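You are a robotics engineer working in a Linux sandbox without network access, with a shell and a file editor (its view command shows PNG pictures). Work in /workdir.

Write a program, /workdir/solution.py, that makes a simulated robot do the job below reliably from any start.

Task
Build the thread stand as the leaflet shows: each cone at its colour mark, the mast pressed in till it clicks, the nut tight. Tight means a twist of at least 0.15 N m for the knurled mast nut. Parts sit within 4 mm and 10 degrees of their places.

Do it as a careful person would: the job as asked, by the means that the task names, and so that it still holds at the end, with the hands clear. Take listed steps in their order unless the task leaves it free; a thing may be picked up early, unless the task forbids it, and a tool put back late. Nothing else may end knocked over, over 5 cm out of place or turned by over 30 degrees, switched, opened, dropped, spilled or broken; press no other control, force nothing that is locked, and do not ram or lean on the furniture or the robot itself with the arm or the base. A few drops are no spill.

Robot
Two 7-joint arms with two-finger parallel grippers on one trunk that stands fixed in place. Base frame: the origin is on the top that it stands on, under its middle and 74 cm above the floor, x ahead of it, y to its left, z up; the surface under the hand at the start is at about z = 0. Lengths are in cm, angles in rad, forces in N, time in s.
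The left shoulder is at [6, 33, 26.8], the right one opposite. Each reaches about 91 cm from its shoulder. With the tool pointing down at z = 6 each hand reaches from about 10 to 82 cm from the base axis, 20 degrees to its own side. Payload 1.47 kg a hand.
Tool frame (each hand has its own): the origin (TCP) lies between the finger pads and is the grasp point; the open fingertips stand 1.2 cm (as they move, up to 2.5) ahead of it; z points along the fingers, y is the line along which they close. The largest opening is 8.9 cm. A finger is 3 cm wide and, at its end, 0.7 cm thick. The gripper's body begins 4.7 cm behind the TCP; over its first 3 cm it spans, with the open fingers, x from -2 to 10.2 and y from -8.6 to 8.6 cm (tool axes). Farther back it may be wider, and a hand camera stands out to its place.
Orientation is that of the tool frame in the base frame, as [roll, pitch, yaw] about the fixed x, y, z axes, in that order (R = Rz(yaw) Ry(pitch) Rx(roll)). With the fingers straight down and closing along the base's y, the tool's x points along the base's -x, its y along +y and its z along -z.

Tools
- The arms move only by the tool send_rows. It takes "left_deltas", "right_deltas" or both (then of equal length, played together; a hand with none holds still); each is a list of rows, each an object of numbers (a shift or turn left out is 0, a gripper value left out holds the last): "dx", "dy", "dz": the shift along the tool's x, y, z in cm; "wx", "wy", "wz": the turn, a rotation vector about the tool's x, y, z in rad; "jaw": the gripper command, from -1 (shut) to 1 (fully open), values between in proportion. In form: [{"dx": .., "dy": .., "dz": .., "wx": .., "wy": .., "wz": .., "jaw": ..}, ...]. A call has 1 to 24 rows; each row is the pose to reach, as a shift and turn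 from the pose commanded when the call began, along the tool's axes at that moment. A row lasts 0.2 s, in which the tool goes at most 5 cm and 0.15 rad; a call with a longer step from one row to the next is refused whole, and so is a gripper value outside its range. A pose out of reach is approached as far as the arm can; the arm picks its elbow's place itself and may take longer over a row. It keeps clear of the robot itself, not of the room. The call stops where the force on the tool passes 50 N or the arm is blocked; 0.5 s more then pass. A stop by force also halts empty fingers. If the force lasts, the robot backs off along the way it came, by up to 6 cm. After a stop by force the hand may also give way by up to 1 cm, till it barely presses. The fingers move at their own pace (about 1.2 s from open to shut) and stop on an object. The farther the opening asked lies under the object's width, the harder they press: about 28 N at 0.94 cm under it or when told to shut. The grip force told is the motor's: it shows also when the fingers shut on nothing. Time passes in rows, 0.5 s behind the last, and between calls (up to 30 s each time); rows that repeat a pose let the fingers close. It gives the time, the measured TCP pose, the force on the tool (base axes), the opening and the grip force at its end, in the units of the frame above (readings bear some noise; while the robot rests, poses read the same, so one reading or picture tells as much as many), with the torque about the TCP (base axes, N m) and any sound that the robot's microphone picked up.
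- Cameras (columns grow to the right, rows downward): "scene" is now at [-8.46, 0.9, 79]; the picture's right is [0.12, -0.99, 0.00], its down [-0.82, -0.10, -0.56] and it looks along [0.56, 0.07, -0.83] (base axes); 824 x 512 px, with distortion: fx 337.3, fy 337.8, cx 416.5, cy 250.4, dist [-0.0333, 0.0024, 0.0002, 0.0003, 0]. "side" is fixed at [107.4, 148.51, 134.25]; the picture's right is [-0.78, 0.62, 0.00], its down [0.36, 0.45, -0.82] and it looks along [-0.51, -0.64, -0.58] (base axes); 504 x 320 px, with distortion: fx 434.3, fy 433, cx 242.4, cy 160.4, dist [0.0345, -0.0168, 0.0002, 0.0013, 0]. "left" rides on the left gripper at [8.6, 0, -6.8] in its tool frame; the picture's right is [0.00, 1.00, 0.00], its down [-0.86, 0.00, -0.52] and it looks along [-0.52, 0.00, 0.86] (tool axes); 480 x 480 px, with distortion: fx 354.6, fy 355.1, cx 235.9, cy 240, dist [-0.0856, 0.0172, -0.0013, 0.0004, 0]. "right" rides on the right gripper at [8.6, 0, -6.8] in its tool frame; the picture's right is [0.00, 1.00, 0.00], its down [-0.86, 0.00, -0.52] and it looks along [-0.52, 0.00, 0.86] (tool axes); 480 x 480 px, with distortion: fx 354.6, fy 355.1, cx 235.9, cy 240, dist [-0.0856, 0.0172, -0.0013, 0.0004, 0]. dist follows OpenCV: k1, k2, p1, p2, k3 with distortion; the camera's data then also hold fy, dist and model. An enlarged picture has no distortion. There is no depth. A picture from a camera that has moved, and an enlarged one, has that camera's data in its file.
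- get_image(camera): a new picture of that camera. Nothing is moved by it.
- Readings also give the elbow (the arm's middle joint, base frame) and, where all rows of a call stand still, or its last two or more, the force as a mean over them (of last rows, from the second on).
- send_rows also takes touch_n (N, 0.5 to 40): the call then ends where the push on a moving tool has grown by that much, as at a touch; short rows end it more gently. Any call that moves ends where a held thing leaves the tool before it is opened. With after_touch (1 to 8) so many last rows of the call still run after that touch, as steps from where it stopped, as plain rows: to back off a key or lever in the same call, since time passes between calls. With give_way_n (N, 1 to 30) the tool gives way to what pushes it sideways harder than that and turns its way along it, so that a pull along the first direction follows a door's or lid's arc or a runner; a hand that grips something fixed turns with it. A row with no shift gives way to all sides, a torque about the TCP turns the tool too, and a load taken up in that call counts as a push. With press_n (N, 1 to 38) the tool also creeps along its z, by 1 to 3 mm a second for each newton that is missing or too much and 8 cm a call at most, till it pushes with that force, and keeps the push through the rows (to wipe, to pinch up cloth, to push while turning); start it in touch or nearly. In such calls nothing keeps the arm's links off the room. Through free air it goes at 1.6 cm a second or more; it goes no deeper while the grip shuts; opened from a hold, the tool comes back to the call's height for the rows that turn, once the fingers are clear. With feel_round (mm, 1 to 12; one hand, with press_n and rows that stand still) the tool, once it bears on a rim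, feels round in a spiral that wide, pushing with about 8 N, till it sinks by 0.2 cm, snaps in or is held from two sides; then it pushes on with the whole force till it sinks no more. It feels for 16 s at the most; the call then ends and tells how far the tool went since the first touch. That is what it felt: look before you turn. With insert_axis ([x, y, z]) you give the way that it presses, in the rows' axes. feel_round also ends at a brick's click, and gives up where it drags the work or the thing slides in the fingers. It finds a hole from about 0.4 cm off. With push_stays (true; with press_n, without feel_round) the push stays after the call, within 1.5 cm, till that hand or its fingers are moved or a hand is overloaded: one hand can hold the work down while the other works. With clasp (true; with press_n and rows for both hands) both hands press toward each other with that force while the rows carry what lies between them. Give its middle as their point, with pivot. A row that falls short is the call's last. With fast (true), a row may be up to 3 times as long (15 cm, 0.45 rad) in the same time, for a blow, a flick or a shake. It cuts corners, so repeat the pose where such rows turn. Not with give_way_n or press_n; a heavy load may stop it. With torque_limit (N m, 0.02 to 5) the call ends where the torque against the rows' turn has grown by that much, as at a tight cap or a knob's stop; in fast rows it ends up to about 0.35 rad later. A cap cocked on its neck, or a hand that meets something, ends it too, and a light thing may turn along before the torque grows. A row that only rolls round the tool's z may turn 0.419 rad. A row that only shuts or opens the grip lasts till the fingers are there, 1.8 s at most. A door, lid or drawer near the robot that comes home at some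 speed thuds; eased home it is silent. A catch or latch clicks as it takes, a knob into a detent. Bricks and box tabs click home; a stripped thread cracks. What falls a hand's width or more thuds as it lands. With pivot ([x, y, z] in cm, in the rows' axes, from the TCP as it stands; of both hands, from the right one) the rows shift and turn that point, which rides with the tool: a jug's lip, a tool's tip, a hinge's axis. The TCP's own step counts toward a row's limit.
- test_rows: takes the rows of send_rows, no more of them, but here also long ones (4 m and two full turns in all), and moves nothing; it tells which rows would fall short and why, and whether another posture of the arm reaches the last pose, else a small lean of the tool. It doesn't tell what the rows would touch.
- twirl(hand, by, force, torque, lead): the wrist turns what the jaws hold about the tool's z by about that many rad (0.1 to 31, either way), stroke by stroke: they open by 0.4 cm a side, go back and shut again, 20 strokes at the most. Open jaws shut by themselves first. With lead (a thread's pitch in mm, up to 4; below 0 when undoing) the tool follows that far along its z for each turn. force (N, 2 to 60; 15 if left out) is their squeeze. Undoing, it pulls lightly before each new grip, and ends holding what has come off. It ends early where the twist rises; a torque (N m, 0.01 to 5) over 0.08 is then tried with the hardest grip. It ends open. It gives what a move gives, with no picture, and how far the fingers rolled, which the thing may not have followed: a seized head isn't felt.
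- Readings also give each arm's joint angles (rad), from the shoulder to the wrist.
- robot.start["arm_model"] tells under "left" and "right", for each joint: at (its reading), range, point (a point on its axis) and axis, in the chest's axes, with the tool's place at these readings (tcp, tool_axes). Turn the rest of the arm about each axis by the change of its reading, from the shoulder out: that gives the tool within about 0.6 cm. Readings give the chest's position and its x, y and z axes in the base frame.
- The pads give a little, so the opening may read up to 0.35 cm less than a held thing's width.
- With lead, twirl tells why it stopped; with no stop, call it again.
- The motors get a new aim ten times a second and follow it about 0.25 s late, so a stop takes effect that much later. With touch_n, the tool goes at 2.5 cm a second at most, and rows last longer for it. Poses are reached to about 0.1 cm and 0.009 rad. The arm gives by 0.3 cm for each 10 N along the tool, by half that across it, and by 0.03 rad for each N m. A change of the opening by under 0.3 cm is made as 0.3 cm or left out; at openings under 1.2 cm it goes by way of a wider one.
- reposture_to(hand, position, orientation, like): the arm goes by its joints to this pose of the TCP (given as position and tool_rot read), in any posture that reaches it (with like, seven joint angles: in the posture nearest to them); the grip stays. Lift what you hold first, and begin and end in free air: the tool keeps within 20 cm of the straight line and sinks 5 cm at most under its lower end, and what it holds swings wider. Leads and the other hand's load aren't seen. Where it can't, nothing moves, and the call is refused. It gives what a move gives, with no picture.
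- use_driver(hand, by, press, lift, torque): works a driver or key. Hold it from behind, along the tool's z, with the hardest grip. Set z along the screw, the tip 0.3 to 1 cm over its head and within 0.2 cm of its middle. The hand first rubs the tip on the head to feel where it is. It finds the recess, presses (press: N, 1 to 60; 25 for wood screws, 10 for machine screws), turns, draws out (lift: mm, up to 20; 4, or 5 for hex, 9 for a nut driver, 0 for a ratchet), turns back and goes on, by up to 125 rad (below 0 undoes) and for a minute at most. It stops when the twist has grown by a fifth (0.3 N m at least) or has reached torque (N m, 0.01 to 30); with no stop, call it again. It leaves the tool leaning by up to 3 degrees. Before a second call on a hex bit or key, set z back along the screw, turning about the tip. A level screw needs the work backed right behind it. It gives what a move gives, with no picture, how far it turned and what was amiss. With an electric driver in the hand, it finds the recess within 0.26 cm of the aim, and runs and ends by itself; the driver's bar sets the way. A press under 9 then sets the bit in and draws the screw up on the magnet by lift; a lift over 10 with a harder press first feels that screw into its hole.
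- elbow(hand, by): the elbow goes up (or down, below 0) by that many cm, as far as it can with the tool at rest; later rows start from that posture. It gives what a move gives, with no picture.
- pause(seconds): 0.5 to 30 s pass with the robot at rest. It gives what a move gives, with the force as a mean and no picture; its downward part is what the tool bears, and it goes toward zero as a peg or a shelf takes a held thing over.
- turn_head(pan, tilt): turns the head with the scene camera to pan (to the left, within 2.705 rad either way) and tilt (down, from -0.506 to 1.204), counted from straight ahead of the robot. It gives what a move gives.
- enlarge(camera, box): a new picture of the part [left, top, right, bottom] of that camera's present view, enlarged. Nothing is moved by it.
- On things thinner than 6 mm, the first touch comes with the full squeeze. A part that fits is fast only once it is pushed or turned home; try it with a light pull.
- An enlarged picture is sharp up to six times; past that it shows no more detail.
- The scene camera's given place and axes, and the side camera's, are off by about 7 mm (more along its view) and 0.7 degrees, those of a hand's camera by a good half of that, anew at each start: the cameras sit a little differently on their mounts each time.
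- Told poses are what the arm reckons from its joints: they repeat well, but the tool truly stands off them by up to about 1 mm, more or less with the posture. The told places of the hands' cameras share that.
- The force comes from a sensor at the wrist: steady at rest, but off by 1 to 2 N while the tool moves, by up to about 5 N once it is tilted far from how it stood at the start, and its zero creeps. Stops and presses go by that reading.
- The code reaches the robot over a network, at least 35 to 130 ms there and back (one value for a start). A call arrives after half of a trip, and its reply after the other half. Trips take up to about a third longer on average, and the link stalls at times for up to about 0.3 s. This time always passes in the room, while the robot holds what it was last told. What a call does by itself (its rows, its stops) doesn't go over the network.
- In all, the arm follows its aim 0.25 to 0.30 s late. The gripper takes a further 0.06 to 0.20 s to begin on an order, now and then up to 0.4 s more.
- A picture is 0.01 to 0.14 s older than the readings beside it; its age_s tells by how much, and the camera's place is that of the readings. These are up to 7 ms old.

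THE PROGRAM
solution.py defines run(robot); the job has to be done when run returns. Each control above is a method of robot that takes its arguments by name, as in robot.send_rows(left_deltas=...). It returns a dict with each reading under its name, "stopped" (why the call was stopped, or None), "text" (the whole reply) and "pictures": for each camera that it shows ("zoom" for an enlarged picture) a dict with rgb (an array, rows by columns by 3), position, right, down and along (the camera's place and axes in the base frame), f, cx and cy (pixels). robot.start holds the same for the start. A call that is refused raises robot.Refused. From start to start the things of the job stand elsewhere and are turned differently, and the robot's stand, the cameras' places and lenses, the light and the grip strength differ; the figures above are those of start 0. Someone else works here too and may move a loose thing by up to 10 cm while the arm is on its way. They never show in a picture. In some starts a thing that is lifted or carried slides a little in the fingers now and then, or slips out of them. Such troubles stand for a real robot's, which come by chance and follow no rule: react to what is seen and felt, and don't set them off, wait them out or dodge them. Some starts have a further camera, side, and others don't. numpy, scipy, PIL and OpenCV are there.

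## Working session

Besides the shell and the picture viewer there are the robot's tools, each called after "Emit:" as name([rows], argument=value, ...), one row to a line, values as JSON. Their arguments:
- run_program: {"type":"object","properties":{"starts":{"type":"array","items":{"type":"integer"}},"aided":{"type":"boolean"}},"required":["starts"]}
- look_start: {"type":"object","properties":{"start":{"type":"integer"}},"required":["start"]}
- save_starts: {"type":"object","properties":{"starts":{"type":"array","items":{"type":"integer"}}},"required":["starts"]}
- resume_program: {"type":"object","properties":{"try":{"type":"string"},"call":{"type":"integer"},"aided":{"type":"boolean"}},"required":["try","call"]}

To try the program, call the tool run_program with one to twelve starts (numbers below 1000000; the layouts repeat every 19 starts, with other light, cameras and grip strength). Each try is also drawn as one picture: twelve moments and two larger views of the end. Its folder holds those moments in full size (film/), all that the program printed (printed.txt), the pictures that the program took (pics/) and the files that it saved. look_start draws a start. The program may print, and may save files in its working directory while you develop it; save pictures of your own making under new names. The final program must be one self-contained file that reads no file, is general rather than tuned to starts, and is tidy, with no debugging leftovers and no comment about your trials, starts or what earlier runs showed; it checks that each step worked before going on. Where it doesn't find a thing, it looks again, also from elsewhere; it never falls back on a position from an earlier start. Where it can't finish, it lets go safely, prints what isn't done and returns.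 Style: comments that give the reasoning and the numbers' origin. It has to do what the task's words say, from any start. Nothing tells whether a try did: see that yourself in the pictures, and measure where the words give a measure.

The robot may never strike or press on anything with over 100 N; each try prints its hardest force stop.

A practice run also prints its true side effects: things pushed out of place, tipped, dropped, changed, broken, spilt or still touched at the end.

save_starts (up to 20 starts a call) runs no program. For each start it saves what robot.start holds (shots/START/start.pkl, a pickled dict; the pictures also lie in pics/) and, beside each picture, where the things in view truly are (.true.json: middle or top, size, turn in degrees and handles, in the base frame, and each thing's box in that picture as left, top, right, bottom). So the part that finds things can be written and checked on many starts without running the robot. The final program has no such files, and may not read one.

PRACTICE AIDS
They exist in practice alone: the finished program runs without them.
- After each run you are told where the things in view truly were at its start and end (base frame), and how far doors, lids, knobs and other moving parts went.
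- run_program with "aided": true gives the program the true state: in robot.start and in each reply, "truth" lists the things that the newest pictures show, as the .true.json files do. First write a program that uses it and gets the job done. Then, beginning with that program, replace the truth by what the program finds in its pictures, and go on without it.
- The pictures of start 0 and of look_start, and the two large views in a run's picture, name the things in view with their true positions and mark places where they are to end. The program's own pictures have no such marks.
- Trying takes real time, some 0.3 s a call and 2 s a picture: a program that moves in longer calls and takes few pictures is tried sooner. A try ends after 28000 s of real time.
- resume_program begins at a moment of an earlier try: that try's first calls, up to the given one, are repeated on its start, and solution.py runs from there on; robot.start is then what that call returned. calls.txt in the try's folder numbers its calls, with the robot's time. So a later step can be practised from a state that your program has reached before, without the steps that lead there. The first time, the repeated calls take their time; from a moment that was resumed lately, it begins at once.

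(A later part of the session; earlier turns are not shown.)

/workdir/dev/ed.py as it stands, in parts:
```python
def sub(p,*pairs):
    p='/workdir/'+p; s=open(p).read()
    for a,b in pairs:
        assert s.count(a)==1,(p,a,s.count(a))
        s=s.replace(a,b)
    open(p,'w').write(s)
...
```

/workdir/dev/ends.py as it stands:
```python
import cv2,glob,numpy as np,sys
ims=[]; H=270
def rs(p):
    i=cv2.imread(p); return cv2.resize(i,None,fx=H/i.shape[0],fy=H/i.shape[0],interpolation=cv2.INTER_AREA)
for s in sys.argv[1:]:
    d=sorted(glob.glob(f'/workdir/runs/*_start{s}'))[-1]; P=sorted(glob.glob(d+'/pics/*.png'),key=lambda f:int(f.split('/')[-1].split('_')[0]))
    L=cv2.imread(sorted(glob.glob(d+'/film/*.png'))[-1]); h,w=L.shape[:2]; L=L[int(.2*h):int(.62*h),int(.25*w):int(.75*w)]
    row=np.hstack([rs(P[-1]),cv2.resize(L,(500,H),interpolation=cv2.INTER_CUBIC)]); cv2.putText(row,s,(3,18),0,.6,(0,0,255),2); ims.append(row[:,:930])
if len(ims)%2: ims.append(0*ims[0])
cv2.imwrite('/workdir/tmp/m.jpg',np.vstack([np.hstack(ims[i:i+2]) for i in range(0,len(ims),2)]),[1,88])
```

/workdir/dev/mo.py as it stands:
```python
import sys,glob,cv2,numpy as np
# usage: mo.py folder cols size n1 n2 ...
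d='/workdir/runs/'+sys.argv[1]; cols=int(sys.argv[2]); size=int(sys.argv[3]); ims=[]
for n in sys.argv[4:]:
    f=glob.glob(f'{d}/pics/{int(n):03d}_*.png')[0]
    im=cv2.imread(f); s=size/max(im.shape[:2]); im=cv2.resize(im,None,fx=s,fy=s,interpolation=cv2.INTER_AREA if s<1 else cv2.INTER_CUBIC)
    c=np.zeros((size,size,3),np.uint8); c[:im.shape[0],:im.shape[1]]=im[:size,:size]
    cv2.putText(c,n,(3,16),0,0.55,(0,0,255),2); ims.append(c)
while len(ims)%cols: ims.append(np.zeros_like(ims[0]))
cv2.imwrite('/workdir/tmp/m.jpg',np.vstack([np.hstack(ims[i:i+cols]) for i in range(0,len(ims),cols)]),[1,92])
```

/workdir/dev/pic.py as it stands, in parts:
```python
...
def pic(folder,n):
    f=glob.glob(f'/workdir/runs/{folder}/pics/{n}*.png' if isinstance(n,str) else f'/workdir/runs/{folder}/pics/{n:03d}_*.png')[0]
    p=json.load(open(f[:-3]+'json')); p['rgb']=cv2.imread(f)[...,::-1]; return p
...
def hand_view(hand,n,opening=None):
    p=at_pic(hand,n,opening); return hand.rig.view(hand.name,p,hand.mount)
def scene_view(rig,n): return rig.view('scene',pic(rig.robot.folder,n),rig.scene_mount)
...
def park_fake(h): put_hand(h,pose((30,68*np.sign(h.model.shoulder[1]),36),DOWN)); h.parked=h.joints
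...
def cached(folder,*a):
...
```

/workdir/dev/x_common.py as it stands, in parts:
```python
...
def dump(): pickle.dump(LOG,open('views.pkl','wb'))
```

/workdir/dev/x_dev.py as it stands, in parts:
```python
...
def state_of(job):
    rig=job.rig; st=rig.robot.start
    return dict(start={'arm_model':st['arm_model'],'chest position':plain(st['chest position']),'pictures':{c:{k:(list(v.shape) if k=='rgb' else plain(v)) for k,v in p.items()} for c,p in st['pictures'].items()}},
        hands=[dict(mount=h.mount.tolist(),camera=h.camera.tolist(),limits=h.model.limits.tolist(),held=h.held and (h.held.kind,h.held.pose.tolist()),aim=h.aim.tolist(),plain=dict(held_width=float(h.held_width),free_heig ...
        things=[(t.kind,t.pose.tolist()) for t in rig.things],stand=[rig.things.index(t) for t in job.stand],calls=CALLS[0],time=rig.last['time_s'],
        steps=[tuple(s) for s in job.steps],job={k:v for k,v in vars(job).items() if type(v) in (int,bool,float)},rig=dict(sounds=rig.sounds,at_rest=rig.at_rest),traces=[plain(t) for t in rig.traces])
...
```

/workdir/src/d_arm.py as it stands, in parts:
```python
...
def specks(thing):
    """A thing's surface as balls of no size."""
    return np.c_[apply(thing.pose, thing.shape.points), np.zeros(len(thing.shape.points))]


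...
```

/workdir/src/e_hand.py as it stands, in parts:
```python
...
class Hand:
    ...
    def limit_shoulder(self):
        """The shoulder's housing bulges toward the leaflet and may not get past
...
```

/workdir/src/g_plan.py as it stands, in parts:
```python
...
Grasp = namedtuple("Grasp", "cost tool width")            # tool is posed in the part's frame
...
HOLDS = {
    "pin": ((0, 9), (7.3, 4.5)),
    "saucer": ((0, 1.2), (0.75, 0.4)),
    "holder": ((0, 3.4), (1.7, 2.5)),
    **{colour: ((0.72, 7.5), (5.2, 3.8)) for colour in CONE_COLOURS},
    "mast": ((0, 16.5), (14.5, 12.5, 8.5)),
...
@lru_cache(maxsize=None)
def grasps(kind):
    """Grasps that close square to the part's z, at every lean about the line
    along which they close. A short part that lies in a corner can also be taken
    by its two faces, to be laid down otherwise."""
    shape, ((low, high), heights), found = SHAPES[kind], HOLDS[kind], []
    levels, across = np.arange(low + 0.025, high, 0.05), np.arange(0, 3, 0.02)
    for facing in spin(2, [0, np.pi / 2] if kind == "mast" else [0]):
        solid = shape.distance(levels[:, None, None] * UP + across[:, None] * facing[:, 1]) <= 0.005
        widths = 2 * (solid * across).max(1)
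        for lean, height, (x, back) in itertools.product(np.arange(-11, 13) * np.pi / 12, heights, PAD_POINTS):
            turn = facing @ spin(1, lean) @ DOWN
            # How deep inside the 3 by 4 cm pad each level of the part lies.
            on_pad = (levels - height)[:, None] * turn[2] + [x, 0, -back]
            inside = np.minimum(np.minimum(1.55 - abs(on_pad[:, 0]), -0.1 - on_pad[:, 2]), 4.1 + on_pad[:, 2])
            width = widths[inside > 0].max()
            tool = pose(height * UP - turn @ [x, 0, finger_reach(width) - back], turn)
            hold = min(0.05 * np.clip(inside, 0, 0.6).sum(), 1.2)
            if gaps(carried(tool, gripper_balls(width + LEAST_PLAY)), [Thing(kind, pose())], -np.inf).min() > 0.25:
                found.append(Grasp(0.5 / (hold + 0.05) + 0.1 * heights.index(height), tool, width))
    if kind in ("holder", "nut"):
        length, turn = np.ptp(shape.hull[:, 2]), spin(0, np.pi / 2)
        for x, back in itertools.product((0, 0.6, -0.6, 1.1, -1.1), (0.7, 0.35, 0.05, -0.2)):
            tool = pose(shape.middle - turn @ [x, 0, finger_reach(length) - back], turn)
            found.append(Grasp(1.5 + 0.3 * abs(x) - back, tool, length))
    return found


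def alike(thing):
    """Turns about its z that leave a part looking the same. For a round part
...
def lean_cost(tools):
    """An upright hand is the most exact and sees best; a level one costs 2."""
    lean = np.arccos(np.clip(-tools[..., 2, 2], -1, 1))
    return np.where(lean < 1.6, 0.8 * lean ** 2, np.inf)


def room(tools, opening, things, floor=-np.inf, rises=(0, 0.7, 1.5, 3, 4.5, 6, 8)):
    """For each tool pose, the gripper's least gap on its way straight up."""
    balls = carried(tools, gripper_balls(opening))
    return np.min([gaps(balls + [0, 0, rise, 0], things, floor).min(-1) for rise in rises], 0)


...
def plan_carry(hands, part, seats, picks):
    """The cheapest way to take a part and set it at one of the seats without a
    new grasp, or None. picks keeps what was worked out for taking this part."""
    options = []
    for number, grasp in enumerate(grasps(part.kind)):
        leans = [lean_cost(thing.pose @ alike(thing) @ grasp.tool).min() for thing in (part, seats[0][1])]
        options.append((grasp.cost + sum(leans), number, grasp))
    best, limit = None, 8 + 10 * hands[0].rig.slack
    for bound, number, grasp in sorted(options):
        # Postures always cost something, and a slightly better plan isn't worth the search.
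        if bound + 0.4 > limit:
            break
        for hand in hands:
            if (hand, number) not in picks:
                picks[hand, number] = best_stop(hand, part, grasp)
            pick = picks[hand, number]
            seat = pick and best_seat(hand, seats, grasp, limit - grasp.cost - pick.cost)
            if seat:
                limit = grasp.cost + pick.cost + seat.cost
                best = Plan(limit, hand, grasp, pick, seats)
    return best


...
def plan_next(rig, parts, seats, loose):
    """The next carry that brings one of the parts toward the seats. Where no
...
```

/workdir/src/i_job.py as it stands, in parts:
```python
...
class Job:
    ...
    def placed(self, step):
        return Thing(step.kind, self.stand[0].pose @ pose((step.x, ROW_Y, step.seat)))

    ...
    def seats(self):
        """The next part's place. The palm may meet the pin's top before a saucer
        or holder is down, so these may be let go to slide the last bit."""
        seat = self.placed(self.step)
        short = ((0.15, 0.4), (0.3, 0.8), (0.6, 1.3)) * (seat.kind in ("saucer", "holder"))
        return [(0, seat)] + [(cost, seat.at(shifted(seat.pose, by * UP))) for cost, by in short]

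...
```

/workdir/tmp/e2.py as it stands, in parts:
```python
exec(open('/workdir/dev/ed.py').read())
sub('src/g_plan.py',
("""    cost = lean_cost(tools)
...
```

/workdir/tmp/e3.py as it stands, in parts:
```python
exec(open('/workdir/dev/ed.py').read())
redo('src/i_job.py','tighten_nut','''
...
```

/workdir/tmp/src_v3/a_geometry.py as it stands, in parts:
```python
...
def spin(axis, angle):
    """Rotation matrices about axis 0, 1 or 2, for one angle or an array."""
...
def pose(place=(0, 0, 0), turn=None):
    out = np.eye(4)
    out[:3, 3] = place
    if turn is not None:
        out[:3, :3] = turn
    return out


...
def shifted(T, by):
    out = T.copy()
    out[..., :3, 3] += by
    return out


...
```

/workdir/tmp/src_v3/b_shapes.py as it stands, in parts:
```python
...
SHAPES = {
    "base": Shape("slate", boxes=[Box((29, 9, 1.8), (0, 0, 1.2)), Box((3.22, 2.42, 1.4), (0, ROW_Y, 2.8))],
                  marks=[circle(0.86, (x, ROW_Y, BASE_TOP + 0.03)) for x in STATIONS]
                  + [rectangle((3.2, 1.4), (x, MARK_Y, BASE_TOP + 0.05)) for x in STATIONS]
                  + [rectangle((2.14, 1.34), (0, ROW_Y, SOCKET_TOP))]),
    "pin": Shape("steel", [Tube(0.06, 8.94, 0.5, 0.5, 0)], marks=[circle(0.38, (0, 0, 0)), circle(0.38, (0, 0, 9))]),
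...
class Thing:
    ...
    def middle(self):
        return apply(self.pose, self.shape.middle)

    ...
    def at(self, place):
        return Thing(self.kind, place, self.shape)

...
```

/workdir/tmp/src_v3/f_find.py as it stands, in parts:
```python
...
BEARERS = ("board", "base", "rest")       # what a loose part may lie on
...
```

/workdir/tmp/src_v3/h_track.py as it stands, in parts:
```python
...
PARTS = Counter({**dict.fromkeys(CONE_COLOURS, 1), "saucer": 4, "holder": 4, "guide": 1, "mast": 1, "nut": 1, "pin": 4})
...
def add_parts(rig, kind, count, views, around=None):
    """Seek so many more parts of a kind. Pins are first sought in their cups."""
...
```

View /workdir/tmp/m2.jpg

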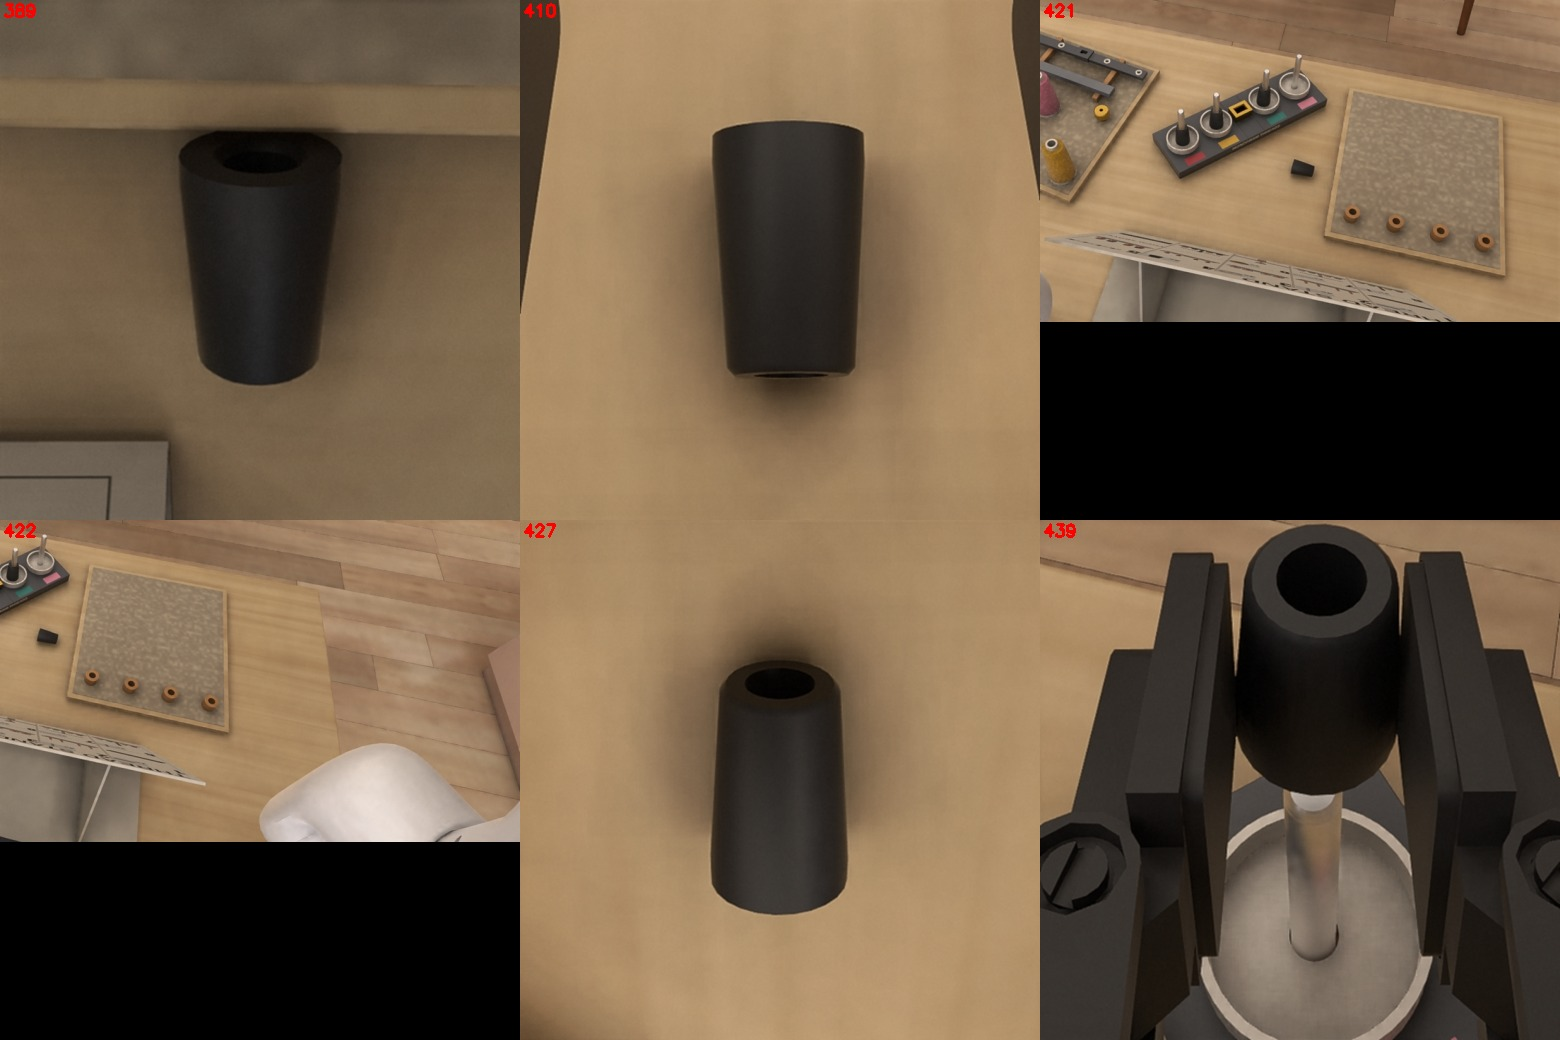

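```bash
cd /workdir && python3 dev/ends.py 164 167 169 && cp tmp/m.jpg tmp/m2.jpg; python3 dev/mo.py 043_start170 4 465 445 464 467 470; python3 -c "
import cv2,numpy as np
cv2.imwrite('tmp/m.jpg',np.vstack([cv2.imread('tmp/m2.jpg'),cv2.imread('tmp/m.jpg')]))"
cat > dev/t_170.py <<'EOF'
exec(open('/workdir/dev/pic.py').read())
np.set_printoptions(precision=2,suppress=True,linewidth=160)
LOGF=open('/dev/null','w')
job=cached('043_start170',52.5,-16.8,89); rig=job.rig; L,R=rig.hands
for h in rig.hands: h.limit_shoulder()
rig.things=[t for t in rig.things if t.kind not in('pin','saucer','holder')]
for k in range(11):
    p=job.placed(job.step); job.stand.append(p); rig.things.append(p)
wide=[scene_view(rig,n) for n in (459,460,461)]; close=[hand_view(R,n,1.2) for n in (464,467,470)]; park_fake(R)
add_parts(rig,'holder',1,wide+close,np.r_[58,-29,18]); g=rig.things[-1]; print(g.kind,g.middle,g.axis)
print([(t.kind,t.middle,t.pose[:3,0]) for t in rig.things if t.kind in('board','base')], BEARERS)
job.clicked=False; CALLS[0]=0
S=state_of(job)
for h in S['hands']: del h['aim']; h['plain']['free_height']=0.0
pickle.dump(S,open('/workdir/tmp/s170.pkl','wb'))
loose=[t for t in rig.things if t.kind in PARTS and t not in job.stand]
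flat=[t for t in rig.things if t.kind in BEARERS]; solid=[t for t in rig.things if t.kind not in BEARERS and t is not g]
out=[]
for gr in grasps('holder'):
    T=g.pose@alike(g)@gr.tool; T=T[np.isfinite(lean_cost(T))&(abs(T[:,2,1])<.75)]
    if len(T):
        a=np.minimum(room(T,gr.width,flat,0,[0]),room(T,gr.width+.8,flat,0,[0])); b=room(T,gr.width+.8,solid); k=np.minimum(a,b).argmax()
        out.append((min(a[k],b[k]),a[k],b[k],gr.width,gr.cost,T[k][:3,2],T[k][:3,3]))
for o in sorted(out,key=lambda o:-o[0])[:8]: print(np.array(o[:5]),o[5],o[6])
EOF
OMP_NUM_THREADS=1 python3 dev/t_170.py 2>&1 | tail -12; sed -n 410,440p runs/043_start170/calls.txt | tr '\n' ';'
```

```text
holder [ 58.62 -28.94   1.09] [-0.72  0.69 -0.06]
[('base', array([ 52.53, -16.73,   1.9 ]), array([0.02, 1.  , 0.  ])), ('board', array([47.27, 15.05,  0.6 ]), array([ 1.  , -0.04,  0.  ])), ('board', array([ 48.51, -47.89,   0.6 ]), array([1., 0., 0.]))] ('board', 'base', 'rest')
[-0.08 -0.08  2.75  2.4   0.42] [ 0.04 -0.04 -1.  ] [ 59.3  -29.59   2.94]
[-0.1  -0.1   2.81  2.4   0.42] [-0.14  0.14 -0.98] [ 59.62 -29.91   2.64]
[-0.11 -0.11  2.23  2.36  0.89] [-0.69  0.49 -0.53] [ 59.9  -29.55   2.88]
[-0.12 -0.12  2.04  2.4   0.61] [ 0.05 -0.4  -0.92] [ 59.29 -28.87   3.06]
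[-0.13 -0.13  2.47  2.4   0.57] [-0.68  0.66 -0.32] [ 59.89 -30.17   2.53]
[-0.13 -0.13  2.35  2.4   0.71] [-0.73  0.61 -0.31] [ 59.87 -29.62   2.6 ]
[-0.14 -0.14  2.09  3.4   1.88] [-0.66 -0.71 -0.26] [ 60.23 -27.17   2.35]
[-0.14 -0.14  1.98  3.4   2.03] [-0.66 -0.71 -0.26] [ 60.12 -27.24   2.84]
410 799.0 s enlarge;411 809.3 s reposture_to;412 810.4 s pause;413 810.5 s get_image;414 815.2 s reposture_to;415 816.3 s pause;416 816.4 s get_image;417 822.4 s reposture_to;418 823.6 s pause;419 823.6 s get_image;420 838.3 s reposture_to;421 839.5 s pause;422 839.5 s enlarge;423 839.6 s enlarge;424 839.7 s enlarge;425 850.2 s reposture_to;426 851.4 s pause;427 851.4 s get_image;428 856.2 s reposture_to;429 857.3 s pause;430 857.4 s get_image;431 859.9 s reposture_to;432 861.0 s pause;433 861.1 s get_image;434 877.1 s reposture_to;435 878.3 s pause;436 878.3 s enlarge;437 878.4 s enlarge;438 878.5 s enlarge;439 892.8 s reposture_to;440 894.0 s pause;
```

View /workdir/tmp/m.jpg

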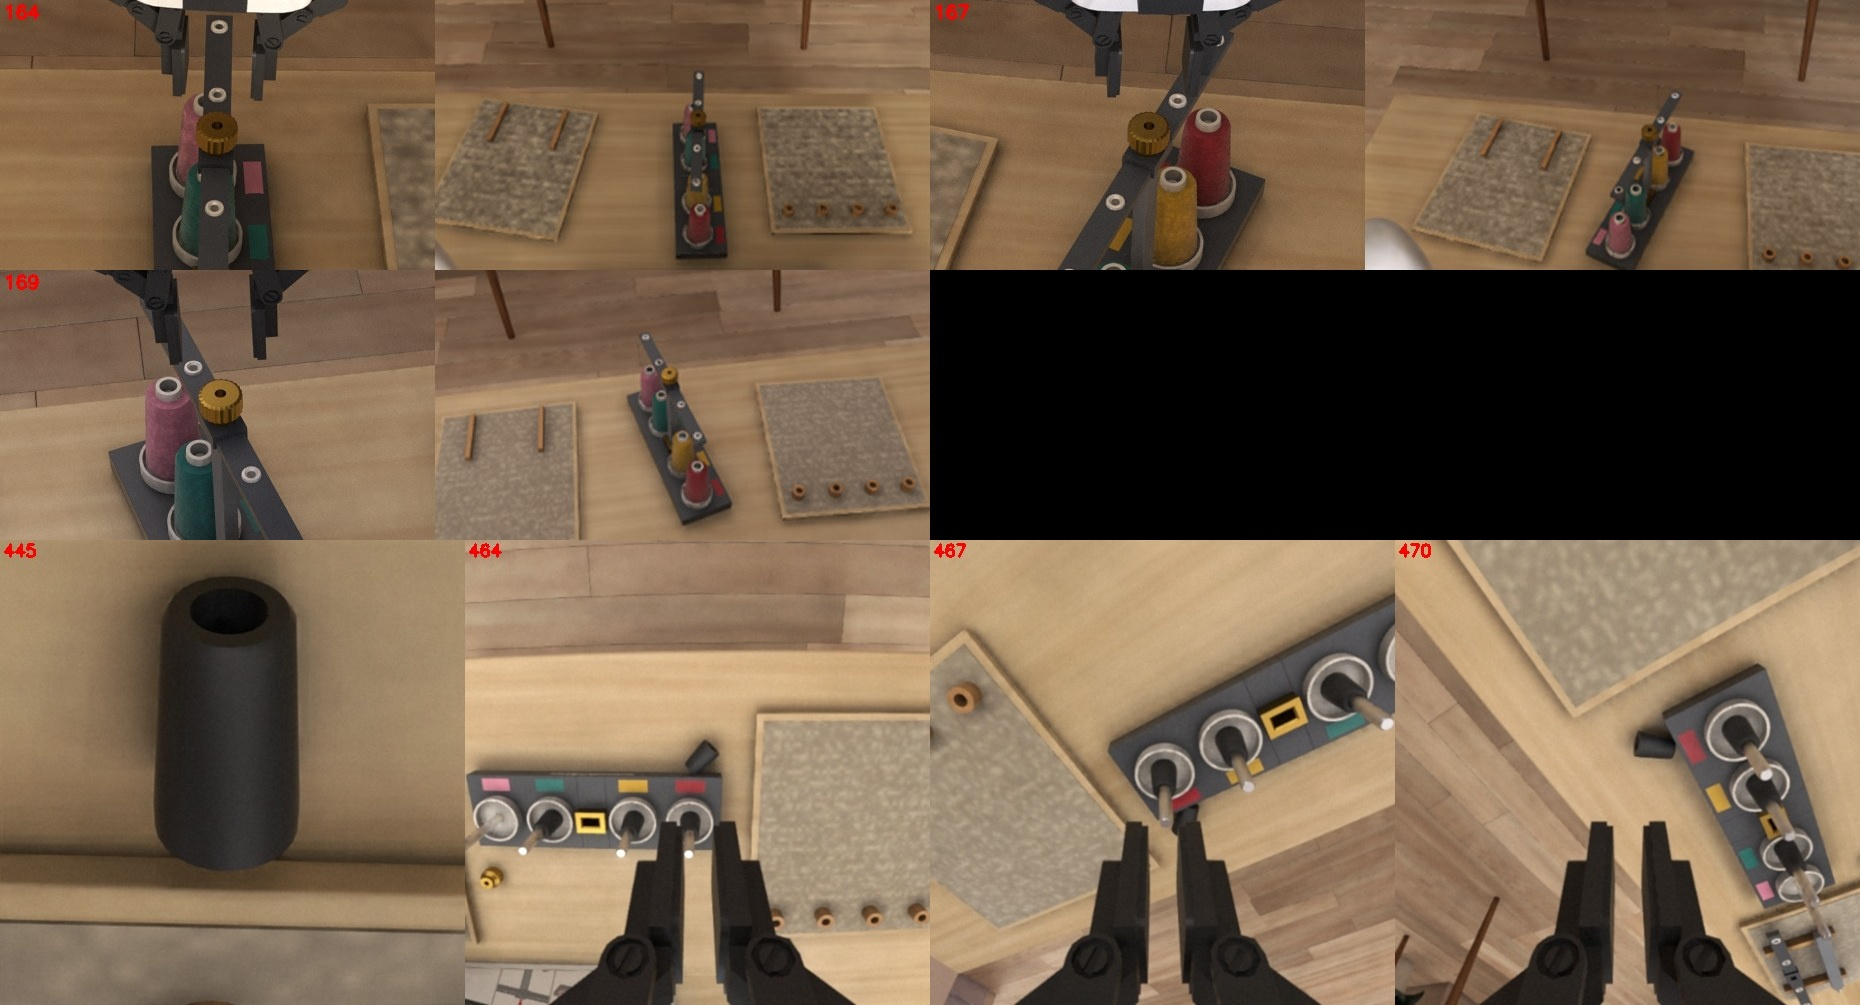

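```bash
cd /workdir && rm -rf tmp/src_v5 && cp -r src tmp/src_v5 && cat > tmp/e4.py <<'EOF'
exec(open('/workdir/dev/ed.py').read())
sub('src/g_plan.py',
("def grasps(kind):","def grasps(kind, scant=False):"),
("""    by its two faces, to be laid down otherwise.\"\"\"
    shape, ((low, high), heights), found = SHAPES[kind], HOLDS[kind], []
""","""    by its two faces, to be laid down otherwise. Scant grasps hold no more than
    an end or a rim, for a part that has rolled against something.\"\"\"
    shape, ((low, high), heights), found = SHAPES[kind], HOLDS[kind], []
    if scant:
        heights = (low + 0.2, high - 0.2)
"""),
("Grasp(0.5 / (hold + 0.05) + 0.1 * heights.index(height), tool, width)","Grasp(0.5 / (hold + 0.05) + 0.1 * heights.index(height) + scant, tool, width)"),
("""        for x, back in itertools.product((0, 0.6, -0.6, 1.1, -1.1), (0.7, 0.35, 0.05, -0.2)):""",
"""        asides = (1.5, -1.5, 1.8, -1.8) if scant else (0, 0.6, -0.6, 1.1, -1.1)
        for x, back in itertools.product(asides, (0.7, 0.35, 0.05, -0.2)):"""),
("Grasp(1.5 + 0.3 * abs(x) - back, tool, length)","Grasp(1.5 + 0.3 * abs(x) - back + scant, tool, length)"),
("""    options = []
    for number, grasp in enumerate(grasps(part.kind)):
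""","""    # Scant grasps come in once the others have twice found no room.
    options, slack = [], hands[0].rig.slack
    for number, grasp in enumerate(grasps(part.kind) + (grasps(part.kind, True) if slack > 0.15 else [])):
"""),
("best, limit = None, 8 + 10 * hands[0].rig.slack","best, limit = None, 8 + 10 * slack"))
EOF
python3 tmp/e4.py && cat > dev/t_170b.py <<'EOF'
exec(open('/workdir/dev/t_170.py').read().split("out=[]")[0])
rig.slack=0.2; t=time.time(); seats=job.seats(); plan=plan_next(rig,[g],seats,loose)
print('%.0fs'%(time.time()-t),plan and (plan.cost,plan.hand.name,plan.seats is seats,plan.grasp,plan.pick.tool),flush=True)
EOF
cat > dev/t_edge.py <<'EOF'
exec(open('/workdir/dev/core.py').read())
base=Thing('base',pose())
for kind,slant in (('holder',np.pi/2+.1),('nut',np.pi/2),('yellow',np.pi/2+.08),('pin',np.pi/2)):
    row=[]
    for deg in range(-90,91,15):
        p=Thing(kind,pose((0,0,0),spin(2,np.radians(deg+90))@spin(0,slant))); P=specks(p)[:,:3]
        p=p.at(shifted(p.pose,np.array([0,-4.52-P[:,1].max(),-P[:,2].min()])-[p.middle[0],0,0])); res=[]
        for sc in (False,True):
            T,W=zip(*[(T,gr.width) for gr in grasps(kind,sc) for T in p.pose@alike(p)[:24]@gr.tool if abs(T[2,1])<.3 and T[2,2]<-.7])
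            T,W=np.array(T),np.round(W,1)
            res.append(max(np.minimum(room(T[W==w],w,[base],0,[0]),room(T[W==w],w+.8,[base],0,[0])).max() for w in set(W)))
        row.append('%d:%.2f/%.2f'%(deg,*res))
    print(kind,*row,flush=True)
EOF
(OMP_NUM_THREADS=1 timeout 120 python3 dev/t_edge.py > tmp/edge.txt 2>&1 &); OMP_NUM_THREADS=1 timeout 200 python3 dev/t_170b.py 2>&1 | tail -9; sleep 5; cat tmp/edge.txt
```

```text
holder [ 58.62 -28.94   1.09] [-0.72  0.69 -0.06]
[('base', array([ 52.53, -16.73,   1.9 ]), array([0.02, 1.  , 0.  ])), ('board', array([47.27, 15.05,  0.6 ]), array([ 1.  , -0.04,  0.  ])), ('board', array([ 48.51, -47.89,   0.6 ]), array([1., 0., 0.]))] ('board', 'base', 'rest')
14s (2.226662082832302, 'right', False, Grasp(cost=1.6791171477079796, tool=array([[-0.  ,  0.  ,  1.  , -1.94],
       [ 0.  ,  1.  ,  0.  ,  0.  ],
       [-1.  ,  0.  , -0.  ,  0.2 ],
       [ 0.  ,  0.  ,  0.  ,  1.  ]]), width=2.4), array([[  0.72,  -0.69,   0.04,  59.62],
       [ -0.69,  -0.72,  -0.04, -29.9 ],
       [  0.06,  -0.  ,  -1.  ,   3.12],
       [  0.  ,   0.  ,   0.  ,   1.  ]]))
holder -90:0.58/0.46 -75:0.55/0.46 -60:0.50/0.43 -45:0.50/0.43 -30:0.37/0.83 -15:0.50/1.01 0:0.71/1.02 15:0.29/0.79 30:0.01/0.45 45:-0.10/0.75 60:0.29/0.76 75:0.49/0.76 90:0.61/0.76
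nut -90:0.66/0.91 -75:0.54/0.64 -60:0.11/0.41 -45:-0.21/0.16 -30:0.13/0.58 -15:0.50/1.03 0:0.84/1.47 15:0.67/1.20 30:0.33/0.80 45:0.05/0.42 60:-0.13/-0.12 75:0.11/0.11 90:0.46/0.46
yellow -90:1.49/1.21 -75:1.45/1.21 -60:1.45/1.21 -45:1.44/1.21 -30:1.32/1.21 -15:0.67/0.87 0:0.02/0.26 15:0.14/0.67 30:0.72/1.55 45:1.17/1.72 60:1.49/1.72 75:1.49/1.72 90:1.49/1.72
pin -90:0.15/0.15 -75:0.15/0.15 -60:0.15/0.15 -45:0.15/0.15 -30:0.15/0.15 -15:0.12/0.15 0:-0.92/-0.92 15:-0.21/0.15 30:0.15/0.15 45:0.15/0.15 60:0.15/0.15 75:0.15/0.15 90:0.15/0.15
```

```bash
cd /workdir && ls && cat dev/build.py && cat dev/x_pass.py && diff -r src tmp/src_v5; cmp solution.py tmp/final_v5.py && echo same
```

```text
dev
pics
runs
shots
solution.py
src
start0
tmp
import glob,sys,pickle,re
# usage: build.py [--from RUN NAME] [dev/experiment.py ...]  -> solution.py ; no args = final build
args=sys.argv[1:]; state=None
def tape(run):
    f=open(glob.glob(f'/workdir/runs/{int(run):03d}_*/tape.pkl')[0],'rb')
    while True:
        try: yield pickle.load(f)
        except EOFError: return
if args[:1]==['--from']:
    state=[e[2] for e in tape(args[1]) if e[:2]==('state',args[2])][-1]; print('resume at call',state['calls'],'time',state['time']); args=args[3:]
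if args[:1]==['--state']: state=pickle.load(open(args[1],'rb')); args=args[2:]
text=''.join(open(f).read() for f in sorted(glob.glob('/workdir/src/*.py')))
if args: text+=f"\n\nSTATE={state!r}\n"+"".join("\n\n"+open(f).read() for f in ["/workdir/dev/x_dev.py"]+[a for a in args if a!="dev"])
else: text=re.sub(r'.*#DEV\n','',text)
open('/workdir/solution.py','w').write(text)
compile(text,'solution.py','exec')
print(text.count('\n'),'lines')
def run(robot):
    job=begin(robot); rig=job.rig
    overview(rig)
    try:
        hand=job.fetch(); note('FETCHED',hand.name); v=hand.look(); note('held',draw=([v,rig.look('scene',rig.scene_mount,corners(hand.load.middle,14))],[hand.load],[]))
        face=Grasp(0,pose((8.5,0,0.3),spin(0,np.pi/2))@pose((0.9-finger_reach(0.6))*UP),0.6)
        hand=pass_over(hand,face); note('REVERSED',hand.name)
        seats=[[(0,hand.held.at(pose((45,-38,BOARD_TOP+1.1),spin(2,0.9)@spin(0,s*np.pi/2))))] for s in (1,-1)]
        note('on edge',set_down(hand,*seats))
    except Trouble as t: note('!! EXPERIMENT',t)
    job.troubled=True; job.build(); job.finish(); checkpoint(job,'end')
diff -r src/g_plan.py tmp/src_v5/g_plan.py
32c32
< def grasps(kind, scant=False):
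---
> def grasps(kind):
35,36c35
<     by its two faces, to be laid down otherwise. Scant grasps hold no more than
<     an end or a rim, for a part that has rolled against something."""
---
>     by its two faces, to be laid down otherwise."""
38,39d36
<     if scant:
<         heights = (low + 0.2, high - 0.2)
53c50
<                 found.append(Grasp(0.5 / (hold + 0.05) + 0.1 * heights.index(height) + scant, tool, width))
---
>                 found.append(Grasp(0.5 / (hold + 0.05) + 0.1 * heights.index(height), tool, width))
56,57c53
<         asides = (1.5, -1.5, 1.8, -1.8) if scant else (0, 0.6, -0.6, 1.1, -1.1)
<         for x, back in itertools.product(asides, (0.7, 0.35, 0.05, -0.2)):
---
>         for x, back in itertools.product((0, 0.6, -0.6, 1.1, -1.1), (0.7, 0.35, 0.05, -0.2)):
59c55
<             found.append(Grasp(1.5 + 0.3 * abs(x) - back + scant, tool, length))
---
>             found.append(Grasp(1.5 + 0.3 * abs(x) - back, tool, length))
154,156c150,151
<     # Scant grasps come in once the others have twice found no room.
<     options, slack = [], hands[0].rig.slack
<     for number, grasp in enumerate(grasps(part.kind) + (grasps(part.kind, True) if slack > 0.15 else [])):
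---
>     options = []
>     for number, grasp in enumerate(grasps(part.kind)):
159c154
<     best, limit = None, 8 + 10 * slack
---
>     best, limit = None, 8 + 10 * hands[0].rig.slack
same
```

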